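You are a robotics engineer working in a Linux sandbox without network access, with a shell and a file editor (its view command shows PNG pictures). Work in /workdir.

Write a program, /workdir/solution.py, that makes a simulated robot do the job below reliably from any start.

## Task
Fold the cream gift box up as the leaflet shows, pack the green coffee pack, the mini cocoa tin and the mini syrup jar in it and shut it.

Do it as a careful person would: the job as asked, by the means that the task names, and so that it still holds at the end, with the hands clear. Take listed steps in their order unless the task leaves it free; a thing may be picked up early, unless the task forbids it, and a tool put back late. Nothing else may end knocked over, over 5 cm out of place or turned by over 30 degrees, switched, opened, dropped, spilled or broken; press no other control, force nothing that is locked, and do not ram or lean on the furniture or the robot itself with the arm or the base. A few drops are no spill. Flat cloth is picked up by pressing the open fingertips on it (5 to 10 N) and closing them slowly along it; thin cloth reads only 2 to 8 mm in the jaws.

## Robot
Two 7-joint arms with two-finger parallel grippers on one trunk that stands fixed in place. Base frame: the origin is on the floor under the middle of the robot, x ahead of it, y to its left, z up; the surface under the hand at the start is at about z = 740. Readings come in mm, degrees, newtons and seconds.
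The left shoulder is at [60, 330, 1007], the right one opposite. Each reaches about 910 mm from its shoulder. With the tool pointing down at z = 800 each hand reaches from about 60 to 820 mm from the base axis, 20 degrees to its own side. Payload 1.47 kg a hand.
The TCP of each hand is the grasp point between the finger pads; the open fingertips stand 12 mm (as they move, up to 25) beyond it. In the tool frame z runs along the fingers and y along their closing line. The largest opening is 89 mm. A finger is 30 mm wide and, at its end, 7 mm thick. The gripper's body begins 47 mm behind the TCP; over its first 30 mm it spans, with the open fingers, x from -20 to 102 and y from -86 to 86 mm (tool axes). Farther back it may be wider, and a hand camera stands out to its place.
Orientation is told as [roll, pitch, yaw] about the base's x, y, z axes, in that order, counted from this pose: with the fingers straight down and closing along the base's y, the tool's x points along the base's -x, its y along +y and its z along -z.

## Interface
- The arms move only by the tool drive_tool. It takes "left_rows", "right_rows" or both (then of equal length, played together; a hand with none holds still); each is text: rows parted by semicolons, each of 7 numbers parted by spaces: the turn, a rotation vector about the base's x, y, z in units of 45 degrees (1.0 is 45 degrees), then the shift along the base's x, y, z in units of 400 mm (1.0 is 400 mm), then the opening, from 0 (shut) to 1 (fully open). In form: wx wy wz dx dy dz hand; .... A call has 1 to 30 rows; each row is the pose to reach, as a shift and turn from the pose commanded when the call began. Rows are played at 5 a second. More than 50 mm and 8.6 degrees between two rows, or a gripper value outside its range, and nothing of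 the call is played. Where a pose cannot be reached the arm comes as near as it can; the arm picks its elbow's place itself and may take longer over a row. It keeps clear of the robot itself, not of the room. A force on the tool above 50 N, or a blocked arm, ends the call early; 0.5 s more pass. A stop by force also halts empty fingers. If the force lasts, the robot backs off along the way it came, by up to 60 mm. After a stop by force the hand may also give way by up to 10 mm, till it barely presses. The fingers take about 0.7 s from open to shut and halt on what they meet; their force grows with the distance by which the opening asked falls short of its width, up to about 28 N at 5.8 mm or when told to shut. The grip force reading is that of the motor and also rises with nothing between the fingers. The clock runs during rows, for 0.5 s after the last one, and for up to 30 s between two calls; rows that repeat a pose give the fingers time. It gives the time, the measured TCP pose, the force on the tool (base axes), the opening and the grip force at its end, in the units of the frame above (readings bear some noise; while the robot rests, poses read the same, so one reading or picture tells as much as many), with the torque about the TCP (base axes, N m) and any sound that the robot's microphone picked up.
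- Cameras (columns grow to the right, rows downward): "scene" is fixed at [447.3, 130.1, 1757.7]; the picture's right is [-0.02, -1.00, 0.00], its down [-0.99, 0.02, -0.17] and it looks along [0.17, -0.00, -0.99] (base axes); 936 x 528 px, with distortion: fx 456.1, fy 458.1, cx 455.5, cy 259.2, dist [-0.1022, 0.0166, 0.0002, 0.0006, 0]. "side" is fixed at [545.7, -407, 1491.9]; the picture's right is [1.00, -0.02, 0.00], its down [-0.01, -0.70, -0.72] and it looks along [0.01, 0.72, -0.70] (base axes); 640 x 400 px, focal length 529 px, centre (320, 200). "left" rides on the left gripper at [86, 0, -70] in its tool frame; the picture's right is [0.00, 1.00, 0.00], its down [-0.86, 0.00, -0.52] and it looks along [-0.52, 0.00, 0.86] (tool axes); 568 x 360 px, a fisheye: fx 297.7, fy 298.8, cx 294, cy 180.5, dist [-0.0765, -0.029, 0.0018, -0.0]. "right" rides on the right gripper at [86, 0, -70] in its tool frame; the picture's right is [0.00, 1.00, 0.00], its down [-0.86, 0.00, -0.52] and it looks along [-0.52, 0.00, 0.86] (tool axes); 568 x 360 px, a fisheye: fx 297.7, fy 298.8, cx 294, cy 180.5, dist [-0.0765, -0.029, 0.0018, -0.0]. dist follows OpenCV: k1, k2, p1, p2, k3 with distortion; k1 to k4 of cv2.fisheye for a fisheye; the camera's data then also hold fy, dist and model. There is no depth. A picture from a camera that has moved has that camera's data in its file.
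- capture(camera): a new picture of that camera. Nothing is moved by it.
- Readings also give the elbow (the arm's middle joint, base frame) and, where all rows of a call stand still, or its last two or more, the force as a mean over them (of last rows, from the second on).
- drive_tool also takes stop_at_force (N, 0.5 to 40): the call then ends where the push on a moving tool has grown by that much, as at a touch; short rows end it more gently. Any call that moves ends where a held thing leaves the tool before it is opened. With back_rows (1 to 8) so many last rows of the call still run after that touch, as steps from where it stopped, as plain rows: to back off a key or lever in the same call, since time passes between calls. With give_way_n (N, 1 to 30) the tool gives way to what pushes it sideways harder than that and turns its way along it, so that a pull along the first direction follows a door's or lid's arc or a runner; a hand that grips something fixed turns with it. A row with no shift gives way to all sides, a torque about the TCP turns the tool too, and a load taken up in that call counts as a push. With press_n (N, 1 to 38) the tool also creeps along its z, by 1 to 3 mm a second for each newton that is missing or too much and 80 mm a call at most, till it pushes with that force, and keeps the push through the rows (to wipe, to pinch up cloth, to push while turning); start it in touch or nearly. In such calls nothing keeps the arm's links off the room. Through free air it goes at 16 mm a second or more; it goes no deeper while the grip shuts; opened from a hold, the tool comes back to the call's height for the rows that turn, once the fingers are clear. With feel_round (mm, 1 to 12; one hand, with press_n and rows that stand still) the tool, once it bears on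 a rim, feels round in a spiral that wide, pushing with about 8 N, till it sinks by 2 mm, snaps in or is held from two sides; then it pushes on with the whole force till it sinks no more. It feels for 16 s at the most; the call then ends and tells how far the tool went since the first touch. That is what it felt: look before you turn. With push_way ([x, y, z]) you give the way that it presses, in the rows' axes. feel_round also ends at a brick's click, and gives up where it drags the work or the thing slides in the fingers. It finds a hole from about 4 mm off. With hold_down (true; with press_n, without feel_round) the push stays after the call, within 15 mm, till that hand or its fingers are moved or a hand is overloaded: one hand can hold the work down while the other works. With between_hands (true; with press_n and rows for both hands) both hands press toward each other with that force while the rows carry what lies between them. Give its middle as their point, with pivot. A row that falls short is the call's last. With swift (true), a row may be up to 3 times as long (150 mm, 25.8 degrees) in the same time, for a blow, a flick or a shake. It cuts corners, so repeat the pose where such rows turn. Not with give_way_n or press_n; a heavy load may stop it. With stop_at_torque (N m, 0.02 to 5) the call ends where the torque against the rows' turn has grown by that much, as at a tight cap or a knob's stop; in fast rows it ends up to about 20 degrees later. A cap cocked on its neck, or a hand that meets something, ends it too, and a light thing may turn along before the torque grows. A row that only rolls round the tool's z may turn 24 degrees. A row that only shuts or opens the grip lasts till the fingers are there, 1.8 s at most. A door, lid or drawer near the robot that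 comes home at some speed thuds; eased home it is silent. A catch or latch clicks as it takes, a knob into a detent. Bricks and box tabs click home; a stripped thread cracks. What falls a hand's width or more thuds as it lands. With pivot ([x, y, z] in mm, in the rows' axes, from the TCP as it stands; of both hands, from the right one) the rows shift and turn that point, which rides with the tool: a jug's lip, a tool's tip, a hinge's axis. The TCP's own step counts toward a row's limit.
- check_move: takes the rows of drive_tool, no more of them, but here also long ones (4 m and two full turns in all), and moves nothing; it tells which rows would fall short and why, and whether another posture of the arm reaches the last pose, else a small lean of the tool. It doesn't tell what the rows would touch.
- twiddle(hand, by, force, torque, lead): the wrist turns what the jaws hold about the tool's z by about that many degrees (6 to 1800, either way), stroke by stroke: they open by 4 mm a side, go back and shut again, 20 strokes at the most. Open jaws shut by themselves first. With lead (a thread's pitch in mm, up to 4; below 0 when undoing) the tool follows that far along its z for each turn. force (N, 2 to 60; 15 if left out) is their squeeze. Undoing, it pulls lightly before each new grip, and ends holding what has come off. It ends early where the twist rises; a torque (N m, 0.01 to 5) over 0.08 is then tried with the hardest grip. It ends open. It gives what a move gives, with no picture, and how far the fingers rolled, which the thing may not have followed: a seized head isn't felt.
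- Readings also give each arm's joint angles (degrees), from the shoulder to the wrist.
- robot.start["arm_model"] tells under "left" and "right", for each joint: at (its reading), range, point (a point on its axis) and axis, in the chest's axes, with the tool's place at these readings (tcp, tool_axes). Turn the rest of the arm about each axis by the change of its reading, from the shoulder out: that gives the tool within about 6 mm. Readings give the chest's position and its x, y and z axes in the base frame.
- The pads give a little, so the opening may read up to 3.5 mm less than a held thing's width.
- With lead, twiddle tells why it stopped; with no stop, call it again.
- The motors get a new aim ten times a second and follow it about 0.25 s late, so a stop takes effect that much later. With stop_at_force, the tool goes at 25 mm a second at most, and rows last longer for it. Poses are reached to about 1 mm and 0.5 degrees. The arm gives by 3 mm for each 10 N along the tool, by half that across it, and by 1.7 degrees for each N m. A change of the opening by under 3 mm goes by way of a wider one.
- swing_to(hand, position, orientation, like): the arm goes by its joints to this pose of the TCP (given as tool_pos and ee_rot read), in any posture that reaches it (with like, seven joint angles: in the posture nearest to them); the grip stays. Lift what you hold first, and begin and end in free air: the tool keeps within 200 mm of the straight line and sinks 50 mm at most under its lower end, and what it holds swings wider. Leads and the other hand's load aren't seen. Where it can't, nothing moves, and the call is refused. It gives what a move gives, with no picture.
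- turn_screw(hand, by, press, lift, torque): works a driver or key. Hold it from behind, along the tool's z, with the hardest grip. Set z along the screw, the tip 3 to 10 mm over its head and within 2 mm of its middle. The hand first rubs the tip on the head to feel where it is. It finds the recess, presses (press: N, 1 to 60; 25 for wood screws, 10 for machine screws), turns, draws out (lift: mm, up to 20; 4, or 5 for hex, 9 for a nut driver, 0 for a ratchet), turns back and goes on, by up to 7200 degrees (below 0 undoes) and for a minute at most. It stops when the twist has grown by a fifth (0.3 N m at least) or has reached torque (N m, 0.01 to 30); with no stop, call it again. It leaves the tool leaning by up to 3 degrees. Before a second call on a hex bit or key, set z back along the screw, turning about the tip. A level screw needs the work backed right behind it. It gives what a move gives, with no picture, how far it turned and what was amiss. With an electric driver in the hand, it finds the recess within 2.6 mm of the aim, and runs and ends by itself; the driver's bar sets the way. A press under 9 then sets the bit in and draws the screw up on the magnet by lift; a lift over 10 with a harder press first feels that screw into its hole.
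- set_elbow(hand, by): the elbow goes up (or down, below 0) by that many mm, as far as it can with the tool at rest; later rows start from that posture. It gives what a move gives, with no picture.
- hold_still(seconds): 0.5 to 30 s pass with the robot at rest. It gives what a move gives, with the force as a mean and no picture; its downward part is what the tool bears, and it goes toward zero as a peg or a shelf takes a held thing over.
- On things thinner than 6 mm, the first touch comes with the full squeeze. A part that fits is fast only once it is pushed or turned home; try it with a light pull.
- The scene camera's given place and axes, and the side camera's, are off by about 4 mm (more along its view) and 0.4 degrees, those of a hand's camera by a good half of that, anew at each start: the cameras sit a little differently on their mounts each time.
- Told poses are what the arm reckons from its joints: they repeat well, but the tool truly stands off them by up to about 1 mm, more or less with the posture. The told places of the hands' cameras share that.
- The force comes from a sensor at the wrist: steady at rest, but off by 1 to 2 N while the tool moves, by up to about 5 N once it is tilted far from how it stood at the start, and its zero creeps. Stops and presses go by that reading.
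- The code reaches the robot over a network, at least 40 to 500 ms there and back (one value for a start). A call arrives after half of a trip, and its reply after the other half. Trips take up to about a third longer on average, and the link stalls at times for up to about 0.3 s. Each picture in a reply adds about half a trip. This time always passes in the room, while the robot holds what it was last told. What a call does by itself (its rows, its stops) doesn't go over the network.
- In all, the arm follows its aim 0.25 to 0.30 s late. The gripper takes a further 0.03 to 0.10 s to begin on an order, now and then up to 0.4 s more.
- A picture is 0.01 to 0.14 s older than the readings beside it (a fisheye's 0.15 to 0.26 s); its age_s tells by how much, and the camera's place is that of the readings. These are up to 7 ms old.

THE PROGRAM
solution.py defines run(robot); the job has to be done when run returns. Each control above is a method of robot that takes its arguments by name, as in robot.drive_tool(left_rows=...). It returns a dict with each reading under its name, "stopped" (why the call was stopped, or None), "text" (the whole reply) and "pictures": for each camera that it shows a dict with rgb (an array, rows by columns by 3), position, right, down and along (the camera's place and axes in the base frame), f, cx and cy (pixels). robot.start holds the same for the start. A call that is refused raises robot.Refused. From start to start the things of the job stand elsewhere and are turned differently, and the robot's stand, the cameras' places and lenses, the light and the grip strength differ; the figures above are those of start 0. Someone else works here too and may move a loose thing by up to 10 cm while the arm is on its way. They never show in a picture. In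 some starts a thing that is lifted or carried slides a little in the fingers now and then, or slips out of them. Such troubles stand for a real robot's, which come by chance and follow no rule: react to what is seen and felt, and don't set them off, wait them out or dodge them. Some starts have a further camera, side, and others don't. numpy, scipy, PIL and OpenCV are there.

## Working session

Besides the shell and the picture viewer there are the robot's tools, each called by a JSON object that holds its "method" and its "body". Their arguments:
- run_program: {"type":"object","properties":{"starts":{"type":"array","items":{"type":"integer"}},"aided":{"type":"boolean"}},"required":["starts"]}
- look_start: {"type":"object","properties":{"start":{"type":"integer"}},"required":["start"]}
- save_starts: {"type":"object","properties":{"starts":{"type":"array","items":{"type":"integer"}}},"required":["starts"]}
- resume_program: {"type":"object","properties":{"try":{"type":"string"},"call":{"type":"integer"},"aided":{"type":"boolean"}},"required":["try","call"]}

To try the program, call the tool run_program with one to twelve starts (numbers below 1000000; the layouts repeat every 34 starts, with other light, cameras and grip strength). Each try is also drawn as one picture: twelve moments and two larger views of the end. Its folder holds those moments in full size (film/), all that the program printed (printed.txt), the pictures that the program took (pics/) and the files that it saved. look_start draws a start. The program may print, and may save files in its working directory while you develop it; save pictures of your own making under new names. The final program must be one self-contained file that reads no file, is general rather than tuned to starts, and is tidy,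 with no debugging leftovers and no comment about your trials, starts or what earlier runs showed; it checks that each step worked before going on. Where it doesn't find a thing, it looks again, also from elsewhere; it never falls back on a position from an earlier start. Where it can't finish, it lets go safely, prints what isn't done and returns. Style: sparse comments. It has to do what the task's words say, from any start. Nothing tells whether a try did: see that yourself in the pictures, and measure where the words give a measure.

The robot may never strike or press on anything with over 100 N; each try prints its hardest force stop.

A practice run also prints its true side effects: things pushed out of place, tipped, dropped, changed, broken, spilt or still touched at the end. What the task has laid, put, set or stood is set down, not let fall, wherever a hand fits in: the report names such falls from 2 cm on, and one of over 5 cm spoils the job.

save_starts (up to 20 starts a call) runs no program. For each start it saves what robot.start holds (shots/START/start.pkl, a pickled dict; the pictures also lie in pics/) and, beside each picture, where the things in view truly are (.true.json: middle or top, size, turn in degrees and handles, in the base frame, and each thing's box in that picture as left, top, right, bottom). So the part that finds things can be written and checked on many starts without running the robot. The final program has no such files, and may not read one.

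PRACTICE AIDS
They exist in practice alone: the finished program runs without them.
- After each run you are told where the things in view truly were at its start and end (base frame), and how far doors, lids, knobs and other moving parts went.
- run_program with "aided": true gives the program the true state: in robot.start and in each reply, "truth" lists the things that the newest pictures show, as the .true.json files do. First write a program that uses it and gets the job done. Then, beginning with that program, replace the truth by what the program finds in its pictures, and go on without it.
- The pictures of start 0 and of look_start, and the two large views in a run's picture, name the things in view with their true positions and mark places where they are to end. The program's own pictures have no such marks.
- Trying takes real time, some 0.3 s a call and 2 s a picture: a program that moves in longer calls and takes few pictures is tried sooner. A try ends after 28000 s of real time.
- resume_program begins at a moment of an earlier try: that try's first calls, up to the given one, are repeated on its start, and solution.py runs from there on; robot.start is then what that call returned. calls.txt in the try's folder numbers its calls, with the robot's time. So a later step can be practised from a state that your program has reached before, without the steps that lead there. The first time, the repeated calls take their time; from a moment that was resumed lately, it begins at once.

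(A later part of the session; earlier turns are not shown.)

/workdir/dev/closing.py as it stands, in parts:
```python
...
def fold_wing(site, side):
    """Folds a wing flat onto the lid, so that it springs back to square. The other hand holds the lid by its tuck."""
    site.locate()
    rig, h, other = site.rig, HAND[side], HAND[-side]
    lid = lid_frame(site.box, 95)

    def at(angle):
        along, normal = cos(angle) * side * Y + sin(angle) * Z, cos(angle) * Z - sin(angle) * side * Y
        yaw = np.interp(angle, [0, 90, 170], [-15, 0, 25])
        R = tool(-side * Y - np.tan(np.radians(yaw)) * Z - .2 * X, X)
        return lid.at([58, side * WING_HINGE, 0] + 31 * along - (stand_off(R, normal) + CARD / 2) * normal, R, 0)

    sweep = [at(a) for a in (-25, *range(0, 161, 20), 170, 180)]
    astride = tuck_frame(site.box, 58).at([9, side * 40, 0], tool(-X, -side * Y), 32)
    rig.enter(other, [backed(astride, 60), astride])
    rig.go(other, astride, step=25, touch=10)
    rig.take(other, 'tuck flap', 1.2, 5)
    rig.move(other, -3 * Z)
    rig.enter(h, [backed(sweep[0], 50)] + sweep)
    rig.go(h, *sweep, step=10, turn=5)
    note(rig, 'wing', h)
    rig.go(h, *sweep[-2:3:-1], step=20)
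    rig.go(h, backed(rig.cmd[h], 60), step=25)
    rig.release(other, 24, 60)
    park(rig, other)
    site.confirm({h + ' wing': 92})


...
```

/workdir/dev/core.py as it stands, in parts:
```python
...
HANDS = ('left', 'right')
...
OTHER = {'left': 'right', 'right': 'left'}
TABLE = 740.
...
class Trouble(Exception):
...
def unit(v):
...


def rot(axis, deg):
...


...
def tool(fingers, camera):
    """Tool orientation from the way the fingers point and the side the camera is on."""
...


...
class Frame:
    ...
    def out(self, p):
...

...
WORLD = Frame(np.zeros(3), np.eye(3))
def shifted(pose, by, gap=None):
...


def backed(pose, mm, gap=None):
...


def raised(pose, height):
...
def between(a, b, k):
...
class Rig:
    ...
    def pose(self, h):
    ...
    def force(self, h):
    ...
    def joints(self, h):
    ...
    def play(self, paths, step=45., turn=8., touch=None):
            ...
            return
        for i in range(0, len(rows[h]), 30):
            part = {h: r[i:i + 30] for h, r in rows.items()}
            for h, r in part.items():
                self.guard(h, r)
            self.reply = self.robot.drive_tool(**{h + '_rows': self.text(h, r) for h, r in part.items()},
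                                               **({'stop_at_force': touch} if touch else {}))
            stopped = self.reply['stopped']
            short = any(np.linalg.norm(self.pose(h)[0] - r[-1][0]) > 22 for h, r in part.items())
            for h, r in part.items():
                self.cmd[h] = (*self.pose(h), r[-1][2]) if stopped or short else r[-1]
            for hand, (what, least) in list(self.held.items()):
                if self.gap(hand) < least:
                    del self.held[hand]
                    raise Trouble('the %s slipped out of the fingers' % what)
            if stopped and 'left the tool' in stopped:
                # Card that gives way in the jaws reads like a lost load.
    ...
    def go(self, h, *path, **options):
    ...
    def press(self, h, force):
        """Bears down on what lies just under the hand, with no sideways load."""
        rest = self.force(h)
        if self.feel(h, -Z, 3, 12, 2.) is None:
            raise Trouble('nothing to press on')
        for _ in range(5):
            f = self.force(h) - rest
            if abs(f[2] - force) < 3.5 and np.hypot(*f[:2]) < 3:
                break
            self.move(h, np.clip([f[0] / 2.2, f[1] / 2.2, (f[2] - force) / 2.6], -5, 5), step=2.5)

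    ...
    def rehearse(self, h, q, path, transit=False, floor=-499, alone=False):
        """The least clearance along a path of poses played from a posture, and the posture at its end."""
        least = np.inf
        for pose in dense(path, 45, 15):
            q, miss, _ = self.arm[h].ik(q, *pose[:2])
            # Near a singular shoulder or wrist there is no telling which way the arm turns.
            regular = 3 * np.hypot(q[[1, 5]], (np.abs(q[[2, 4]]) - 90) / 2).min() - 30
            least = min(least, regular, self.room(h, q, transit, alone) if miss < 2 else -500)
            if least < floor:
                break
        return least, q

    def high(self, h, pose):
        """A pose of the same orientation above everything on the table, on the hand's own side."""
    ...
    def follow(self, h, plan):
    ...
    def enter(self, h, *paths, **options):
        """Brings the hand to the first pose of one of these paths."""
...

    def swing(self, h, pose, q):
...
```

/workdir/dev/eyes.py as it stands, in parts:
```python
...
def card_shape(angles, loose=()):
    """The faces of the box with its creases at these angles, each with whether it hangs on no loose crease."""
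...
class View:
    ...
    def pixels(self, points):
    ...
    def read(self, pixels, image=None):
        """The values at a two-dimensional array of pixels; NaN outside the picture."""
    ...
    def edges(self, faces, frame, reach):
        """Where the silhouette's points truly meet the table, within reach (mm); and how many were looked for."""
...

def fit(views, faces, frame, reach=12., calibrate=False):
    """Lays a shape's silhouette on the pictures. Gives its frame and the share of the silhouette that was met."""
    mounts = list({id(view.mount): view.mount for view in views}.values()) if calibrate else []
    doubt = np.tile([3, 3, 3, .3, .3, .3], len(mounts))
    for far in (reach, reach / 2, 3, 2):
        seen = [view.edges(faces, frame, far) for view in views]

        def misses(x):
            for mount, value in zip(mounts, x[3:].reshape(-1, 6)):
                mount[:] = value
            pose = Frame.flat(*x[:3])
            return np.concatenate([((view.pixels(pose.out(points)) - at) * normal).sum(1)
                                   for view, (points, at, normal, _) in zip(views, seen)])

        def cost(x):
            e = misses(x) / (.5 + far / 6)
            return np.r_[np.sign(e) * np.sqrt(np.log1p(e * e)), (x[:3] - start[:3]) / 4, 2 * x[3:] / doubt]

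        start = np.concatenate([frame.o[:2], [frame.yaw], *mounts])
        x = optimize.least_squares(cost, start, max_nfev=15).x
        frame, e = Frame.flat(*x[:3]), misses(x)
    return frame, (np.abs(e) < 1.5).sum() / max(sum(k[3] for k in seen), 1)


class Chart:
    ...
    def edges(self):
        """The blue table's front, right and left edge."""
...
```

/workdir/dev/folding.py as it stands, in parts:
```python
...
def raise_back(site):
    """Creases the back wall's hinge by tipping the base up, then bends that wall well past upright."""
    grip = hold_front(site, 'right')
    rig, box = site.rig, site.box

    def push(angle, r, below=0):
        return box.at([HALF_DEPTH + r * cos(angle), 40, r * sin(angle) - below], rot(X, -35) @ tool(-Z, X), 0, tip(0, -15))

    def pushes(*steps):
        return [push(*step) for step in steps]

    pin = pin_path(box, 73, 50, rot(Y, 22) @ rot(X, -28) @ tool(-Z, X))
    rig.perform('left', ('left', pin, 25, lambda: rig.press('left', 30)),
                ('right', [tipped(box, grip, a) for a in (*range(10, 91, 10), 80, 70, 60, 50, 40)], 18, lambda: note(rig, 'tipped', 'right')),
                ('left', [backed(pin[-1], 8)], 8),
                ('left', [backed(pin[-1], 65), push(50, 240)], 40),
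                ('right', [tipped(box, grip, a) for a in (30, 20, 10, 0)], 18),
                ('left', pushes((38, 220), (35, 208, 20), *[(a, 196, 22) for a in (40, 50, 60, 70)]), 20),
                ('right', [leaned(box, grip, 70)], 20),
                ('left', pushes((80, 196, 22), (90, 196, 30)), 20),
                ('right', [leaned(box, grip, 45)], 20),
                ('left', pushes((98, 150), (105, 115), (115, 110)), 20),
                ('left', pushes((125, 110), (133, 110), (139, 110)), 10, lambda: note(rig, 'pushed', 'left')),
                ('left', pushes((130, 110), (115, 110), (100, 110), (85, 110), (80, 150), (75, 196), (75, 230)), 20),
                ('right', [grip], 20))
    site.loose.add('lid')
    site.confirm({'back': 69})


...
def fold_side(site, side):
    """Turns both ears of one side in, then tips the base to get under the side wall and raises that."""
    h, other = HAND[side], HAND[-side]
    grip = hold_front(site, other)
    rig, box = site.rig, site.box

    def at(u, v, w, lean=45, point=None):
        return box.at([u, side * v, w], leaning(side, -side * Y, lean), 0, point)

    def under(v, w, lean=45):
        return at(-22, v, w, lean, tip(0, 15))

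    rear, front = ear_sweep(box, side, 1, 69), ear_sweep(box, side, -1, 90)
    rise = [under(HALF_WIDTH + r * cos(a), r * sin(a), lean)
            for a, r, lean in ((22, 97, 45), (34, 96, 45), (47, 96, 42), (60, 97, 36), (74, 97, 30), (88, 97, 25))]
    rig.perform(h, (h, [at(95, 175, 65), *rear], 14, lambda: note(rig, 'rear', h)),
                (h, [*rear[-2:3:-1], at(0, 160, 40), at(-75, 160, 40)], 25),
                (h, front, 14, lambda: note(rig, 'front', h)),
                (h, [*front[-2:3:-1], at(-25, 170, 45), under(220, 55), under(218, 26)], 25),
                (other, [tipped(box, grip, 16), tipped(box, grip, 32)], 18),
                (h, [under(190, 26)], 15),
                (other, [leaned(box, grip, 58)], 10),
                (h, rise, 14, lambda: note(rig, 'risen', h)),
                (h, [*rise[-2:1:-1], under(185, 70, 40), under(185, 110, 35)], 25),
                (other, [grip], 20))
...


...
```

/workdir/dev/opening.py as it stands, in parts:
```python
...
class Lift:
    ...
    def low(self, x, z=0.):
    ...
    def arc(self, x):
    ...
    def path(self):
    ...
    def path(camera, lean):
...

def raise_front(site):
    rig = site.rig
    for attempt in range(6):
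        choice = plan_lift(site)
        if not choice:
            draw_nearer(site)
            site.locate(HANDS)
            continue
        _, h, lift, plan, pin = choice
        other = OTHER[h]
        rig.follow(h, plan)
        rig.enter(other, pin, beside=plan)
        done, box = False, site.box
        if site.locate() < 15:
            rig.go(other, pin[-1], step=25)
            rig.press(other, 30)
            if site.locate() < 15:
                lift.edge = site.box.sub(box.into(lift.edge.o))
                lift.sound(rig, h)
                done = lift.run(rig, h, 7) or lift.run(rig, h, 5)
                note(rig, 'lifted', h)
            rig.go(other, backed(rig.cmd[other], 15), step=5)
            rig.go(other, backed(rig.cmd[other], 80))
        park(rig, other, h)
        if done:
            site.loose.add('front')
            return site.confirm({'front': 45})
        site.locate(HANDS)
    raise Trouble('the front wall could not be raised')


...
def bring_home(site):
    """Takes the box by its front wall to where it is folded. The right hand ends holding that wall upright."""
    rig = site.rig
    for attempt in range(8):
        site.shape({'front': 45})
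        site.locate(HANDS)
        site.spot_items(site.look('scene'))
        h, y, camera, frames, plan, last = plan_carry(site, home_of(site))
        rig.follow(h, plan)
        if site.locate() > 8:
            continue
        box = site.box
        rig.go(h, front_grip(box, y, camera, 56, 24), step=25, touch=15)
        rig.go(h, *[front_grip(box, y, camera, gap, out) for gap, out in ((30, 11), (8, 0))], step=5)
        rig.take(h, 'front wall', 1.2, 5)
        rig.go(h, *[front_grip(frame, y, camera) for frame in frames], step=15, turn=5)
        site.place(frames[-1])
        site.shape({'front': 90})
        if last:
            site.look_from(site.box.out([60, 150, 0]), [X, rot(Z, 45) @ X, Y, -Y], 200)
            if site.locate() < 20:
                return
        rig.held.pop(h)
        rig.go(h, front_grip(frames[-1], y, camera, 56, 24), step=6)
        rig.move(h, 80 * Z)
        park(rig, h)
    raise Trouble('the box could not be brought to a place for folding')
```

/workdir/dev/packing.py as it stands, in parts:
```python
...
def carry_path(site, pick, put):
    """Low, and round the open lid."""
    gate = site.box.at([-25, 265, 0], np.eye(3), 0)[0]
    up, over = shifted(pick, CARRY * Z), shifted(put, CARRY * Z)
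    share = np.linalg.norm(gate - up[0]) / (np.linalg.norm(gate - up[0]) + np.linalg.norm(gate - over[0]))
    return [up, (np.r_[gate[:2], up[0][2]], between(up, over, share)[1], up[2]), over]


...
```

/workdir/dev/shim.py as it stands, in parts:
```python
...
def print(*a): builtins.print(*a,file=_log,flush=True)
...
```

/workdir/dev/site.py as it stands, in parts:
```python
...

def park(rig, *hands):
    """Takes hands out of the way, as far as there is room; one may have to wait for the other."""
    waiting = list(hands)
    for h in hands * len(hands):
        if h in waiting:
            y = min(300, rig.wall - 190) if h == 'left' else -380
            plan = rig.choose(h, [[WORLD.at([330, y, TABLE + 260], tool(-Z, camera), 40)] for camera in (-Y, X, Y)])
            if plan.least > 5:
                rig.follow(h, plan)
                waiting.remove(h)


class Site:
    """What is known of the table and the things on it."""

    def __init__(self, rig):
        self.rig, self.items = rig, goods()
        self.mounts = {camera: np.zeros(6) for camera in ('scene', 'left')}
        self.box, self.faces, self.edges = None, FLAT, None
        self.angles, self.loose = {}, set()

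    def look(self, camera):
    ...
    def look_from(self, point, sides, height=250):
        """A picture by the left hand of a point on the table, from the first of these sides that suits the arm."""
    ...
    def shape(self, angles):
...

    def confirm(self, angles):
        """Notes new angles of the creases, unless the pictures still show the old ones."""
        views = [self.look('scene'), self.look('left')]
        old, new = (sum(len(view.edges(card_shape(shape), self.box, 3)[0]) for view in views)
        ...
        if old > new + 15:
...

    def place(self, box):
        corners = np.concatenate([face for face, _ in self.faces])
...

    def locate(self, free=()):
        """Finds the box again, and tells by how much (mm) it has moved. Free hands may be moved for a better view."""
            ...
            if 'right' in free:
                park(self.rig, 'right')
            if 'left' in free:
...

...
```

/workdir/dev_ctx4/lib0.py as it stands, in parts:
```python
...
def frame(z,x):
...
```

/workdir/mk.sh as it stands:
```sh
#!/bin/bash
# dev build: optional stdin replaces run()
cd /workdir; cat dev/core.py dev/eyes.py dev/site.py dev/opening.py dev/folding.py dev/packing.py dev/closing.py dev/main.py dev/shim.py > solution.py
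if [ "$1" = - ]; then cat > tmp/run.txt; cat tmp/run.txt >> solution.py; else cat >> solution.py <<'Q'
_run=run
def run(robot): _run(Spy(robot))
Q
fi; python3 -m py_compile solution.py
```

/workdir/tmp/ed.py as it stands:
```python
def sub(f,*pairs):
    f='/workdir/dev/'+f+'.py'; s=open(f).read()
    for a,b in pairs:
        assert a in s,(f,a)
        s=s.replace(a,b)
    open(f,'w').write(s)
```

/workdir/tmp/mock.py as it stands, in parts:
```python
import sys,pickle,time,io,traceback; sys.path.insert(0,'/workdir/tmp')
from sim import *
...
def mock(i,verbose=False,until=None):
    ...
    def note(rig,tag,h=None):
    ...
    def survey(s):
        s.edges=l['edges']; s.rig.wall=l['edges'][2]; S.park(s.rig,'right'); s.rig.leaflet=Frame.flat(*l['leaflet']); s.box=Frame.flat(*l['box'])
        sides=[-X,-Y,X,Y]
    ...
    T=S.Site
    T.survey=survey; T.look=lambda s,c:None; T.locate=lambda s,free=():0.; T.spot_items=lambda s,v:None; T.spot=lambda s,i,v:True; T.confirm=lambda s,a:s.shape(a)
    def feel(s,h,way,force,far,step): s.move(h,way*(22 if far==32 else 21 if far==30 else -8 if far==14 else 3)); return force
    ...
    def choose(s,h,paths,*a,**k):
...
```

```bash
cd /workdir; sed -n 1,30p runs/045_start1/calls.txt | cut -c1-200; python3 - <<'P'
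import json,numpy as np
np.set_printoptions(precision=1,suppress=True,linewidth=200)
for l in open('/workdir/runs/045_start1/joints.txt').read().split('\n')[9:24]:
    r=json.loads(l); print(r[0],'L',np.array(r[1]).round(),r[2],r[5],'\n    R',np.array(r[7]).round(),r[8],r[9],r[11],r[12])
P
```

```text
1 1.9 s drive_tool
2 7.5 s swing_to
3 8.9 s drive_tool
4 9.0 s capture
5 12.0 s drive_tool
6 18.8 s swing_to
7 19.6 s drive_tool
8 19.6 s capture
9 25.3 s drive_tool
10 25.4 s capture
11 29.3 s drive_tool
12 32.2 s swing_to
13 34.0 s drive_tool
14 37.8 s drive_tool
15 37.9 s capture
16 38.0 s capture
17 39.9 s drive_tool
18 40.7 s drive_tool
19 41.5 s drive_tool
20 42.4 s drive_tool
21 43.6 s drive_tool
22 44.8 s drive_tool
23 46.0 s drive_tool
24 47.0 s drive_tool
25 48.0 s drive_tool
26 49.8 s drive_tool
27 51.4 s drive_tool
28 52.7 s drive_tool
29 58.5 s swing_to
30 59.5 s drive_tool
12 L [-67. -51.  61. 126.  43.  87. 129.] [428.4, 219.7, 999.7] [0.1, -0.1, 0.0] 
    R [  4. -42. -10. 142.  -7.  79.  87.] [330.4, -379.7, 1023.1] [-0.1, 0.1, 90.0] [0.1, 0.0, -0.2] 40.3
13 L [-92. -50.  99. 127.  60.  62. 123.] [497.8, 220.1, 810.1] [0.0, -0.1, -0.2] 
    R [  4. -42. -10. 142.  -7.  79.  87.] [330.0, -379.8, 1023.4] [-0.1, 0.1, 90.0] [-0.1, 0.2, 0.0] 40.3
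14 L [-92. -50.  99. 127.  60.  62. 123.] [497.7, 219.8, 809.2] [0.1, -0.1, 0.0] 
    R [ 25.  32.  17. 111.  43.   9. 112.] [555.1, 86.3, 824.0] [0.0, -34.9, 64.3] [-0.3, 0.1, -0.5] 0.0
17 L [-92. -50.  99. 127.  60.  62. 123.] [497.7, 219.8, 809.2] [0.0, 0.0, 0.1] 
    R [ 28.  43.  16. 102.  42.   6. 112.] [569.8, 118.2, 774.5] [-0.1, -34.9, 64.4] [0.2, 0.2, 0.0] 0.0
18 L [-92. -50.  99. 127.  60.  62. 123.] [497.7, 219.7, 809.2] [0.1, 0.0, 0.2] 
    R [ 28.  43.  17. 102.  42.   6. 112.] [569.5, 117.4, 772.7] [0.0, -34.9, 64.4] [0.2, 0.3, -0.3] 0.0
19 L [-92. -50.  99. 127.  60.  62. 123.] [497.7, 219.7, 809.2] [0.1, -0.2, 0.2] 
    R [ 28.  43.  17. 102.  42.   6. 112.] [569.3, 117.3, 771.4] [-0.1, -34.9, 64.4] [-0.2, 0.2, 0.8] 0.0
20 L [-92. -50.  99. 127.  60.  62. 123.] [497.6, 219.7, 809.3] [0.1, -0.2, 0.1] 
    R [ 28.  44.  17. 102.  42.   6. 112.] [569.4, 117.4, 771.3] [-0.1, -35.0, 64.4] [-1.3, -1.0, 4.1] 0.0
21 L [-92. -50.  99. 127.  60.  62. 123.] [497.5, 219.6, 809.3] [0.1, -0.2, 0.0] 
    R [ 28.  44.  17. 102.  42.   5. 112.] [569.5, 117.5, 771.1] [-0.3, -35.1, 64.5] [-2.7, -2.8, 9.4] 0.0
22 L [-92. -50.  99. 127.  60.  62. 123.] [497.5, 219.6, 809.4] [0.1, -0.1, 0.0] 
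    R [ 27.  44.  18. 102.  42.   4. 111.] [569.4, 117.4, 770.9] [-0.5, -35.5, 64.7] [-2.9, -2.0, 14.6] 0.0
23 L [-92. -50.  99. 127.  60.  62. 123.] [497.4, 219.6, 809.5] [0.0, -0.1, 0.0] 
    R [ 26.  44.  19. 102.  43.   4. 110.] [569.6, 117.5, 770.9] [-0.7, -35.8, 64.8] [-4.1, -2.7, 20.6] 0.0
24 L [-92. -50.  99. 127.  60.  62. 123.] [497.4, 219.6, 809.5] [0.0, -0.2, 0.0] 
    R [ 26.  44.  20. 103.  43.   3. 109.] [569.4, 117.4, 770.9] [-1.0, -36.2, 65.0] [-2.8, -2.3, 24.0] 0.0
25 L [-92. -50.  99. 127.  60.  62. 123.] [497.3, 219.6, 809.5] [0.1, -0.1, -0.1] 
    R [ 25.  44.  20. 103.  43.   2. 109.] [569.3, 117.4, 770.8] [-1.2, -36.4, 65.1] [-1.8, -1.2, 26.1] 0.0
26 L [-86. -47.  88. 124.  52.  69. 126.] [497.6, 220.7, 879.9] [0.2, 0.0, 0.0] 
    R [ 25.  44.  21. 103.  43.   2. 109.] [569.2, 117.3, 770.8] [-1.3, -36.5, 65.0] [-0.4, -0.3, 25.2] 0.0
27 L [-86. -47.  88. 124.  52.  69. 126.] [498.1, 220.8, 879.5] [0.1, -0.2, 0.0] 
    R [ 20.  33.  23. 114.  46.   5. 107.] [543.3, 74.5, 803.7] [-0.1, -34.9, 64.3] [-0.1, -0.1, -0.6] 0.0
28 L [-82. -43.  73. 112.  42.  85. 131.] [498.4, 221.0, 1009.9] [0.3, -0.2, -0.3] 
    R [ 20.  33.  23. 114.  46.   5. 107.] [543.5, 75.0, 803.7] [-0.1, -34.9, 64.4] [0.0, 0.2, -0.3] 0.0
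```

View /workdir/runs/045_start1/film.png

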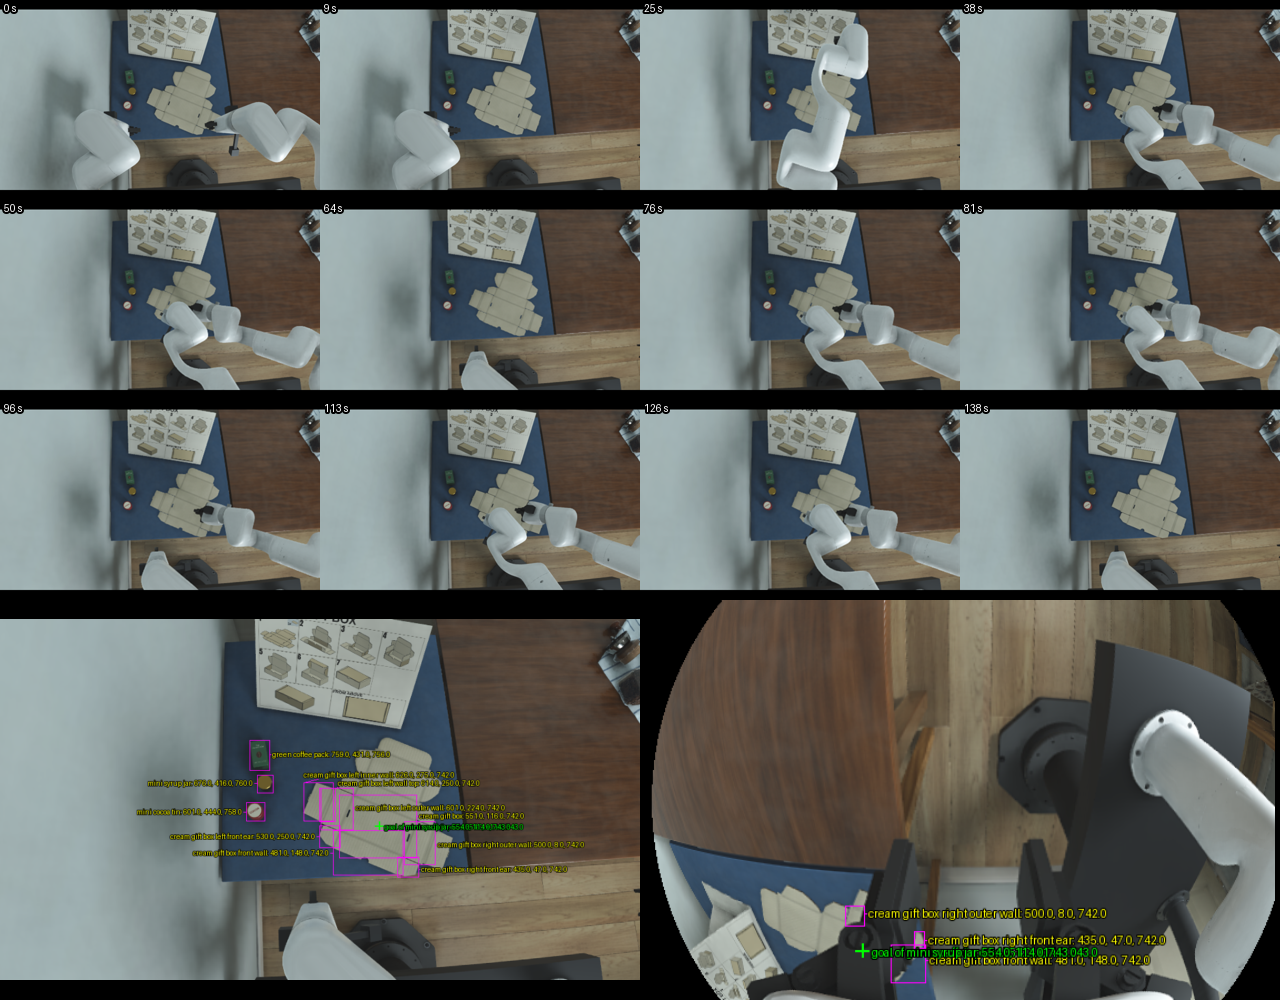

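```bash
cd /workdir; ls runs/045_start8/pics | head -30; cat runs/045_start8/pics/$(ls runs/045_start8/pics | grep json | head -1) | head -c 700; python3 - <<'P'
import sys; sys.path.insert(0,'/workdir/tmp')
from ed import sub
sub('core',("> 22 for h, r in part.items())","> 20 + np.linalg.norm(self.force(h)) for h, r in part.items())"),
("        for _ in range(5):\n            f = self.force(h) - rest","        for _ in range(9):\n            f = self.force(h) - rest"))
sub('eyes',('''def fit(views, faces, frame''','''def met(views, faces, frame):
    """How many points of a shape's silhouette lie on edges in the pictures."""
    seen = [view.edges(faces, frame, 3) for view in views]
    return sum((np.abs(((view.pixels(frame.out(points)) - at) * normal).sum(1)) < 1.5).sum()
               for view, (points, at, normal, _) in zip(views, seen))


def fit(views, faces, frame'''))
s=open('/workdir/dev/site.py').read()
a=s.index("    def confirm("); b=s.index("    def place(")
s=s[:a]+'''    def confirm(self, name, usual, least):
        """Measures a crease that has been bent. Where it is hidden, it is taken to rest at the usual angle."""
        views, angles = [self.look('scene'), self.look('left')], range(0, usual + 21, 3)
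        scores = np.array([met(views, [(face, not firm) for face, firm in card_shape({**self.angles, name: angle}, [name])], self.box)
                           for angle in angles])
        good = np.array(angles) >= least
        note(self.rig, 'confirm %s best %d %s' % (name, angles[scores.argmax()], scores))
        if scores[~good].max() > 1.3 * scores[good].max() + 8:
            raise Trouble('the crease of the %s is not bent enough' % name)
        self.shape({name: usual})

'''+s[b:]
open('/workdir/dev/site.py','w').write(s)
sub('opening',("""            rig.go(other, backed(rig.cmd[other], 15), step=5)
            rig.go(other, backed(rig.cmd[other], 80))
""","""            rig.go(other, pin[-1], shifted(pin[-1], 10 * Z), step=6)
            rig.go(other, pin[0])
"""),
("""        if done:
            site.loose.add('front')
            return site.confirm({'front': 45})
        site.locate(HANDS)
""","""        site.locate(HANDS)
        if done:
            return site.confirm('front', 42, 24)
"""),("def raise_front(site):\n    rig = site.rig\n","def raise_front(site):\n    rig = site.rig\n    site.loose.add('front')\n    site.shape({})\n"),
("site.shape({'front': 45})","site.shape({'front': 42})"))
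sub('folding',("site.confirm({'back': 69})","site.confirm('back', 69, 52)"),
("site.confirm({h + ' front ear': 83, h + ' back ear': 76, h + ' wall': 36})","site.shape({h + ' front ear': 83, h + ' back ear': 76})\n    site.confirm(h + ' wall', 36, 18)"),
("('left', [backed(pin[-1], 8)], 8),","('left', [pin[-1], shifted(pin[-1], 6 * Z)], 8),"))
sub('closing',("    site.confirm({h + ' wing': 92})","    site.look_from(site.box.out([0, 50 * side, 0]), [-X, rot(Z, -35) @ -X], 280)\n    site.confirm(h + ' wing', 92, 45)"))
s=open('/workdir/tmp/mock.py').read()
s=s.replace("T.confirm=lambda s,a:s.shape(a)","T.confirm=lambda s,n,a,l:s.shape({n:a})")
open('/workdir/tmp/mock.py','w').write(s)
P
./mk.sh; export OMP_NUM_THREADS=1 OPENBLAS_NUM_THREADS=1; python3 tmp/mock.py v 13 | tail -32
```

```text
000_left.json
000_left.png
000_right.json
000_right.png
000_scene.json
000_scene.png
000_side.json
000_side.png
005_scene.json
005_scene.png
010_left.json
010_left.png
013_left.json
013_left.png
020_scene.json
020_scene.png
021_left.json
021_left.png
031_scene.json
031_scene.png
032_left.json
032_left.png
061_scene.json
061_scene.png
062_left.json
062_left.png
073_scene.json
073_scene.png
074_left.json
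074_left.png
{"position": [317.5, 348.7, 1116.9], "right": [-0.0007, 1.0, 0.0015], "down": [0.8569, -0.0003, 0.5154], "along": [0.5154, 0.0017, -0.8569], "f": 297.7, "cx": 294.0, "cy": 180.5, "fy": 298.8, "dist": [-0.0765, -0.029, 0.0018, -0.0], "model": "fisheye", "age_s": 0.217} now [  9.  82.  17.   5.  -8. 105.  36.] (np.float64(24.865552882510773), 'lim4') (np.float64(24.865552882510773), 'lim4') up -500 reach @1/2
 first [637. 185. 845.] other [  9. -42. -14. 142. -10.  80.  90.]
   [ 29.  27. -18.  89.   9.  65. 123.] 105 sing @0/1 | 109 wall0 @0/12
   [ 43.  31. -38.  89.  20.  67. 117.] 92 sing @0/1 | 99 sing @0/12
   [ 55.  39. -56.  88.  33.  71. 109.] 98 sing @0/1 | 105 sing @0/12
   [ 62.  50. -72.  86.  48.  79. 102.] 123 sing @0/1 | 130 sing @0/12
   [ 65.  63. -87.  85.  63.  89.  96.] 128 solid0 @0/1 | 134 lim2 @3/12
   [  64.   77. -101.   84.   78.  102.   92.] 122 lim2 @0/1 | 90 lim2 @3/12
   [ 13.  26.   1.  90.  -1.  64. 130.] 77 wall3 @0/1 | 79 wall3 @0/12
   [ -3.  28.  21.  89. -11.  65. 136.] 48 wall3 @0/1 | 47 wall3 @1/12
   [-17.  32.  40.  89. -22.  67. 143.] 18 wall3 @0/1 | 13 wall3 @3/12
   [-28.  40.  58.  88. -35.  72. 150.] -18 wall4 @0/1 | -24 wall4 @2/12
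   [-35.  52.  74.  86. -50.  80. 157.] -56 wall4 @0/1 | -65 wall4 @5/12
LOW right -500 0 1
 now [  9. -42. -14. 142. -10.  80.  90.] (np.float64(116.32158290461368), 'lim4') (np.float64(116.32158290461368), 'lim4') up 116 lim4 @0/1
 first [637. 185. 845.] other [  9.  82.  17.   5.  -8. 105.  36.]
LOW left -116.37214628454407 0 1
 now [  9.  82.  17.   5.  -8. 105.  36.] (np.float64(24.865552882510773), 'lim4') (np.float64(24.865552882510773), 'lim4') up -500 reach @1/2
 first [688.  76. 845.] other [  9. -42. -14. 142. -10.  80.  90.]
   [ 33.  48. -20.  56.  15.  78. 130.] 126 wall0 @0/1 | 118 leaflet @3/12
   [ 41.  53. -40.  55.  31.  81. 124.] 128 solid0 @0/1 | 118 leaflet @3/12
   [ 48.  59. -59.  54.  48.  87. 119.] 128 solid0 @0/1 | 118 leaflet @3/12
   [ 51.  68. -77.  52.  65.  94. 115.] 128 solid0 @0/1 | 118 leaflet @3/12
   [ 51.  76. -95.  51.  82. 103. 113.] 125 lim2 @0/1 | 90 lim2 @3/12
   [  49.   85. -113.   52.  100.  111.  114.] 100 lim2 @0/1 | 40 lim2 @11/12
   [ 22.  47.  -0.  56.   0.  77. 137.] 114 lim7 @0/1 | 110 lim7 @5/12
   [ 12.  48.  20.  56. -15.  78. 143.] 95 lim7 @0/1 | 83 lim7 @5/12
   [  3.  52.  39.  55. -31.  81. 149.] 77 lim7 @0/1 | 58 lim7 @5/12
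   [ -4.  59.  58.  54. -47.  87. 155.] 61 lim7 @0/1 | 37 lim7 @5/12
   [ -7.  67.  77.  52. -64.  94. 159.] 49 lim7 @0/1 | 24 lim7 @5/12
plan 0 least -116 left t41
13 home [594.  99.] t41 cpu15 low {'raise the back wall': -116} ['FAIL raise the back wall: the left arm has no room for its next move']
```

```bash
cd /workdir; python3 - <<'P'
import sys; sys.path.insert(0,'/workdir/tmp')
from ed import sub
sub('core',("""        for way in ([raised(now, 180)], [raised(now, 270)], [raised(backed(now, 70), 220)], [raised(now, 180), self.high(h, now)]):
""","""        nearer = shifted(raised(now, 150), 60 * unit((self.arm[h].points[0] - now[0]) * [1, 1, 0]))
        for way in ([raised(now, 180)], [raised(now, 270)], [raised(backed(now, 70), 220)], [raised(now, 180), self.high(h, now)],
                    [raised(now, 90), nearer, self.high(h, now)]):
"""))
sub('opening',("self.low(-7)] + self.arc(5)[1::3]","self.low(-7)] + self.arc(5)[1::2]"))
P
./mk.sh; export OMP_NUM_THREADS=1 OPENBLAS_NUM_THREADS=1; python3 tmp/mock.py 13 12;  python3 tmp/mock.py v 14 'turn in the right ears' | tail -18;  python3 tmp/mock.py v 20 'fold the left wing' | tail -18; THR=9 python3 tmp/mock.py v 31 'pack the coffee pack' | tail -22
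```

```text
13 home [594.  99.] t46 cpu13 low {'raise the back wall': -116} ['FAIL raise the back wall: the left arm has no room for its next move']
12 home [493. 134.] t34 cpu7 low {'raise the front wall': 9} ['FAIL raise the front wall: neither hand can get at the front wall']
== turn in the right ears  t169
LOW left -4.104551165152703 0 1
 now [ -51.   -1.   42.  140.   44.   56. -130.] (np.float64(42.24876437013748), 'sing') (np.float64(42.24876437013748), 'sing') up 46 sing @0/2
 first [414. 140. 850.] other [-67. -73.  96. 118.  78.  77.  88.]
   [ 30. -12.  -4. 138.   7.  50. 111.] 14 apart(12, 10) @0/1 | -209 lim7 @8/12
   [ 49. -13. -23. 138.   2.  50. 115.] 14 apart(12, 10) @0/1 | -221 lim7 @8/12
   [ 68. -16. -41. 138.  -5.  50. 121.] 14 apart(12, 10) @0/1 | -234 lim7 @8/12
   [ 85. -22. -57. 138. -16.  52. 129.] 14 apart(12, 10) @0/1 | -18 lim7 @9/12
   [ 98. -33. -68. 137. -30.  56. 140.] 14 apart(12, 10) @0/1 | -5 sing @7/12
   [107. -48. -72. 135. -45.  66. 151.] -18 wall3 @0/1 | -132 lim7 @8/12
   [ 10. -12.  15. 138.  12.  51. 107.] 14 apart(12, 10) @0/1 | -197 lim7 @8/12
   [ -9. -14.  34. 138.  18.  52. 103.] 14 apart(12, 10) @0/1 | -178 lim7 @8/12
   [-28. -19.  51. 137.  26.  55.  97.] 14 apart(12, 10) @0/1 | -6 sing @6/12
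   [-44. -28.  64. 136.  37.  60.  88.] 14 apart(12, 10) @0/1 | -8 sing @6/12
   [-55. -42.  70. 135.  50.  71.  78.] 14 apart(12, 10) @0/1 | -62 apart(6, 5) @8/12
plan 0 least -4 swing left t169
14 home [466.  68.] t169 cpu3 low {'turn in the right ears': -4} ['FAIL turn in the right ears: the left arm has no room for its next move']
== fold the left wing  t419
LOW right -62.91214950699184 0 1
 now [   0.   31.    4.  118.   81.   80. -144.] (np.float64(94.36872194180418), 'lim7') (np.float64(64.6573975169199), 'low') up 103 lim7 @0/2
 first [456. 156. 948.] other [  37.  -12.    2.  119.    0.   73. -141.]
   [ 103.   27.  -48.  110.  -51.   35. -168.] -72 apart(9, 13) @0/1 | -84 apart(9, 13) @1/3
   [ 115.   34.  -62.  112.  -36.   29. -177.] -67 apart(9, 13) @0/1 | -77 apart(9, 13) @1/3
   [121.  43. -71. 113. -16.  24. 170.] -62 apart(8, 13) @0/1 | -76 apart(8, 13) @1/3
   [125.  52. -76. 113.   5.  23. 155.] -67 apart(8, 13) @0/1 | -86 apart(8, 13) @1/3
   [127.  62. -80. 112.  26.  26. 141.] -55 apart(8, 13) @0/1 | -63 apart(8, 13) @1/3
   [128.  73. -86. 110.  46.  32. 128.] -37 apart(8, 13) @0/1 | -42 apart(8, 13) @1/3
   [  88.   22.  -29.  109.  -61.   41. -163.] -72 apart(9, 13) @0/1 | -85 apart(9, 13) @1/3
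   [  70.   20.   -9.  108.  -68.   46. -160.] -72 apart(9, 13) @0/1 | -84 apart(9, 13) @1/3
   [  53.   20.   11.  108.  -74.   52. -158.] -71 apart(9, 13) @0/1 | -83 apart(9, 13) @1/3
   [  36.   23.   31.  107.  -79.   58. -157.] -71 apart(9, 13) @0/1 | -82 apart(9, 13) @1/3
   [  21.   29.   51.  107.  -87.   66. -156.] -70 apart(9, 13) @0/1 | -82 apart(9, 13) @1/3
plan 0 least -63 swing right t419
20 home [466. 116.] t419 cpu7 low {'lock the right wall': 6, 'fold the left wing': -63} ['FAIL fold the left wing: the right arm has no room for its next move']
   [-13. -56.  29. 168.  29.  51. 172.] 10 lim7 @0/1 | -96 lim7 @13/14
   [-27. -63.  41. 166.  43.  59. 160.] 44 lim4 @0/1 | -40 lim7 @11/14
   [-40. -75.  50. 165.  55.  71. 150.] 49 lim4 @0/1 | -17 lim7 @11/14
plan 0 least 53 left t371
down at 0.0 left t380
LOW left 1.3245193440977516 0 4
 now [-45. -60.  59. 162.  54.  66. 151.] (np.float64(56.70931535808262), 'lim4') (np.float64(56.70931535808262), 'lim4') up 64 lim4 @0/2
 first [338. 274. 877.] other [ 75. -79. -43. 137. -46. 110. 135.]
   [  25.  -51.  -13.  169.  -19.   48. -153.] -10 wall3 @0/1 | 3 wall3 @0/14
   [  39.  -55.  -27.  168.  -34.   53. -141.] -62 wall3 @0/1 | -48 wall3 @0/14
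   [  54.  -62.  -39.  166.  -48.   62. -131.] -114 wall4 @0/1 | -103 wall4 @0/14
   [  67.  -73.  -47.  164.  -59.   76. -122.] -161 wall4 @0/1 | -159 wall4 @0/14
   [  80.  -87.  -52.  163.  -67.   92. -115.] -179 wall4 @0/1 | -179 wall4 @0/14
   [  93. -103.  -52.  161.  -73.  109. -109.] -159 wall4 @0/1 | -154 wall4 @0/14
   [  12.  -51.    2.  169.   -3.   46. -165.] 31 lim7 @0/1 | 1 lim4 @6/14
   [  -1.  -52.   16.  169.   13.   47. -177.] -5 lim7 @0/1 | -4 lim7 @0/14
   [-13. -56.  29. 168.  29.  51. 172.] 10 lim7 @0/1 | -96 lim7 @13/14
   [-27. -63.  41. 166.  43.  59. 160.] 44 lim4 @0/1 | -40 lim7 @11/14
   [-40. -75.  50. 165.  55.  71. 150.] 49 lim4 @0/1 | -17 lim7 @11/14
plan 0 least 52 left t382
down at 0.0 left t391
31 home [344.  14.] t393 cpu13 low {} ['relay coffee pack', 'relay coffee pack', 'relay coffee pack', 'relay coffee pack', 'relay coffee pack', 'relay coffee pack', 'FAIL pack the coffee pack: the coffee pack could not be taken']
```

```bash
cd /workdir; python3 - <<'P'
import sys,re; sys.path.insert(0,'/workdir/tmp')
from ed import sub
s=open('/workdir/dev/site.py').read()
a=s.index("def park("); b=s.index("class Site")
s=s[:a]+s[b:]
open('/workdir/dev/site.py','w').write(s)
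for f in 'site opening folding packing closing main'.split():
    s=open(f'/workdir/dev/{f}.py').read()
    s=s.replace('park(self.rig, ','self.rig.park(').replace('park(rig, ','rig.park(')
    open(f'/workdir/dev/{f}.py','w').write(s)
sub('core',('''        """Brings the hand to the first pose of one of these paths."""
        return self.follow(h, self.choose(h, paths, **options))
''','''        """Brings the hand to the first pose of one of these paths. The other one makes way if it is idle."""
        plan = self.choose(h, paths, **options)
        if plan.least < 12 and OTHER[h] not in self.held and 'beside' not in options:
            self.park(OTHER[h])
            plan = self.choose(h, paths, **options)
        return self.follow(h, plan)

    def park(self, *hands):
        """Takes hands out of the way, as far as there is room; one may have to wait for the other."""
        for h in hands * len(hands):
            place = [330, min(300, self.wall - 190) if h == 'left' else -380, TABLE + 260]
            if np.linalg.norm(self.cmd[h][0] - place) > 50:
                plan = self.choose(h, [[WORLD.at(place, tool(-Z, camera), 40)] for camera in (-Y, X, Y)])
                if plan.least > 1:
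                    self.follow(h, plan)
'''),
("least = min(least, regular, self.room","least = min(least, max(regular, 2), self.room"))
sub('packing',("    gate = site.box.at([-25, 265, 0], np.eye(3), 0)[0]\n","    gate = site.box.out([np.clip(400 - site.box.o[0], -25, 25), 250, 0])\n"),
("    share = np.linalg.norm(gate - up[0]) / (np.linalg.norm(gate - up[0]) + np.linalg.norm(gate - over[0]))\n    return [up, (np.r_[gate[:2], up[0][2]], between(up, over, share)[1], up[2]), over]",
"    gate[2] = up[0][2]\n    first, second = (np.linalg.norm(gate - pose[0]) for pose in (up, over))\n    return [up, (gate, *between(up, over, first / (first + second))[1:]), over]"))
s=open('/workdir/tmp/mock.py').read()
s=s.replace("S.park(s.rig,'right')","s.rig.park('right')")
open('/workdir/tmp/mock.py','w').write(s)
P
./mk.sh; export OMP_NUM_THREADS=1 OPENBLAS_NUM_THREADS=1; python3 tmp/mock.py 14 20 31 6;  THR=19 python3 tmp/mock.py v 12 | grep -E "^(LOW|plan| first|==| now)" | tail -60 | cut -c1-150;  python3 tmp/mock.py v 13 | grep -E "^(LOW|plan| first|==| now|lif)" | head -20 | cut -c1-200
```

```text
14 home [466.  68.] t501 cpu8 low {'turn in the right ears': 2} []
20 home [466. 116.] t422 cpu7 low {'lock the right wall': 6, 'fold the left wing': -30} ['FAIL fold the left wing: the right arm has no room for its next move']
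31 home [344.  14.] t393 cpu13 low {} ['relay coffee pack', 'relay coffee pack', 'relay coffee pack', 'relay coffee pack', 'relay coffee pack', 'relay coffee pack', 'FAIL pack the coffee pack: the coffee pack could not be taken']
 6 home [325.  18.] t513 cpu13 low {'lock the left wall': 11} []
plan 0 least 55 left t15
== raise the front wall  t21
LOW right -500 0 1
 now [  6. -42. -12. 142.  -8.  79.  88.] (np.float64(115.96471031124429), 'lim4') (np.float64(115.96471031124429), 'lim4') up 116 lim4 @0/1
 first [739.  75. 810.] other [11. 38.  9. 58. -6. 84. 19.]
LOW right -500 0 1
 now [  6. -42. -12. 142.  -8.  79.  88.] (np.float64(115.96471031124429), 'lim4') (np.float64(115.96471031124429), 'lim4') up 116 lim4 @0/1
 first [739.  75. 810.] other [11. 38.  9. 58. -6. 84. 19.]
LOW right -500 0 1
 now [  6. -42. -12. 142.  -8.  79.  88.] (np.float64(115.96471031124429), 'lim4') (np.float64(115.96471031124429), 'lim4') up 116 lim4 @0/1
 first [739.  75. 810.] other [11. 38.  9. 58. -6. 84. 19.]
LOW right -500 0 1
 now [  6. -42. -12. 142.  -8.  79.  88.] (np.float64(115.96471031124429), 'lim4') (np.float64(115.96471031124429), 'lim4') up 116 lim4 @0/1
 first [739.  75. 810.] other [11. 38.  9. 58. -6. 84. 19.]
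LOW left -500 0 1
 now [11. 38.  9. 58. -6. 84. 19.] (np.float64(131.39123131077406), 'wall3') (np.float64(131.39123131077406), 'wall3') up 131 wall3 @0/1
 first [739.  75. 810.] other [  6. -42. -12. 142.  -8.  79.  88.]
LOW left -500 0 1
 now [11. 38.  9. 58. -6. 84. 19.] (np.float64(131.39123131077406), 'wall3') (np.float64(131.39123131077406), 'wall3') up 131 wall3 @0/1
 first [739.  75. 810.] other [  6. -42. -12. 142.  -8.  79.  88.]
LOW left -500 0 1
 now [11. 38.  9. 58. -6. 84. 19.] (np.float64(131.39123131077406), 'wall3') (np.float64(131.39123131077406), 'wall3') up 131 wall3 @0/1
 first [739.  75. 810.] other [  6. -42. -12. 142.  -8.  79.  88.]
LOW left -500 0 1
 now [11. 38.  9. 58. -6. 84. 19.] (np.float64(131.39123131077406), 'wall3') (np.float64(131.39123131077406), 'wall3') up 131 wall3 @0/1
 first [739.  75. 810.] other [  6. -42. -12. 142.  -8.  79.  88.]
LOW left 9.25623781942025 2 4
 now [11. 38.  9. 58. -6. 84. 19.] (np.float64(131.39123131077406), 'wall3') (np.float64(131.39123131077406), 'wall3') up 131 wall3 @0/1
 first [784. 148. 817.] other [  6. -42. -12. 142.  -8.  79.  88.]
LOW right -500 0 4
 now [  6. -42. -12. 142.  -8.  79.  88.] (np.float64(115.96471031124429), 'lim4') (np.float64(115.96471031124429), 'lim4') up 116 lim4 @0/1
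 first [788. 147. 815.] other [11. 38.  9. 58. -6. 84. 19.]
plan 2 least 9 left t21
LOW left -0.4873370234330423 1 3
 now [ 42.  25. -23. 118.  22.  20. 168.] (np.float64(20.774070129689363), 'lim7') (np.float64(20.774070129689363), 'lim7') up -0 lim7 @2/3
 first [ 330.  300. 1024.] other [  6. -42. -12. 142.  -8.  79.  88.]
LOW right -500 0 1
 now [  6. -42. -12. 142.  -8.  79.  88.] (np.float64(115.96471031124429), 'lim4') (np.float64(115.96471031124429), 'lim4') up 116 lim4 @0/1
 first [579.  73. 810.] other [ 42.  25. -23. 118.  22.  20. 168.]
LOW right -500 0 1
 now [  6. -42. -12. 142.  -8.  79.  88.] (np.float64(115.96471031124429), 'lim4') (np.float64(115.96471031124429), 'lim4') up 116 lim4 @0/1
 first [579.  73. 810.] other [ 42.  25. -23. 118.  22.  20. 168.]
LOW right -500 0 1
 now [  6. -42. -12. 142.  -8.  79.  88.] (np.float64(115.96471031124429), 'lim4') (np.float64(115.96471031124429), 'lim4') up 116 lim4 @0/1
 first [579.  73. 810.] other [ 42.  25. -23. 118.  22.  20. 168.]
LOW right -500 0 1
 now [  6. -42. -12. 142.  -8.  79.  88.] (np.float64(115.96471031124429), 'lim4') (np.float64(115.96471031124429), 'lim4') up 116 lim4 @0/1
 first [579.  73. 810.] other [ 42.  25. -23. 118.  22.  20. 168.]
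LOW left -0.4873370234330423 0 1
 now [ 42.  25. -23. 118.  22.  20. 168.] (np.float64(20.774070129689363), 'lim7') (np.float64(20.774070129689363), 'lim7') up -0 lim7 @2/3
 first [597. 142. 810.] other [  6. -42. -12. 142.  -8.  79.  88.]
LOW left -4.188329802547003 0 1
 now [ 42.  25. -23. 118.  22.  20. 168.] (np.float64(20.774070129689363), 'lim7') (np.float64(20.774070129689363), 'lim7') up -0 lim7 @2/3
 first [597. 142. 810.] other [  6. -42. -12. 142.  -8.  79.  88.]
LOW left -0.4873370234330423 0 1
 now [ 42.  25. -23. 118.  22.  20. 168.] (np.float64(20.774070129689363), 'lim7') (np.float64(20.774070129689363), 'lim7') up -0 lim7 @2/3
 first [597. 142. 810.] other [  6. -42. -12. 142.  -8.  79.  88.]
LOW left 0.2775109836408376 0 1
 now [ 42.  25. -23. 118.  22.  20. 168.] (np.float64(20.774070129689363), 'lim7') (np.float64(20.774070129689363), 'lim7') up -0 lim7 @2/3
 first [597. 142. 810.] other [  6. -42. -12. 142.  -8.  79.  88.]
== find the box  t0
plan 0 least 52 swing right t0
plan 1 least 28 swing left t8
plan 0 least 57 left t15
== raise the front wall  t20
plan 0 least 46 swing left t20
plan 0 least 32 right t27
lifted left t40
plan 0 least 32 right t42
LOW left -230.39955060371366 2 3
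 now [  9.  82.  -6.   5.  14. 105.  35.] (np.float64(24.877573909551444), 'lim4') (np.float64(24.877573909551444), 'lim4') up -500 reach @1/2
 first [ 330.  298. 1024.] other [  9. -42. -14. 142. -10.  80.  90.]
LOW left -230.39955060371366 2 3
 now [  9.  82.  -6.   5.  14. 105.  35.] (np.float64(24.877573909551444), 'lim4') (np.float64(24.877573909551444), 'lim4') up -500 reach @1/2
 first [ 330.  298. 1024.] other [  9. -42. -14. 142. -10.  80.  90.]
== raise the back wall  t46
LOW right -500 0 1
 now [  9. -42. -14. 142. -10.  80.  90.] (np.float64(116.32158290461368), 'lim4') (np.float64(116.32158290461368), 'lim4') up 116 lim4 @0/1
 first [637. 185. 845.] other [  9.  82.  -6.   5.  14. 105.  35.]
LOW right -500 0 1Exception ignored on flushing sys.stdout:
BrokenPipeError: [Errno 32] Broken pipe
```

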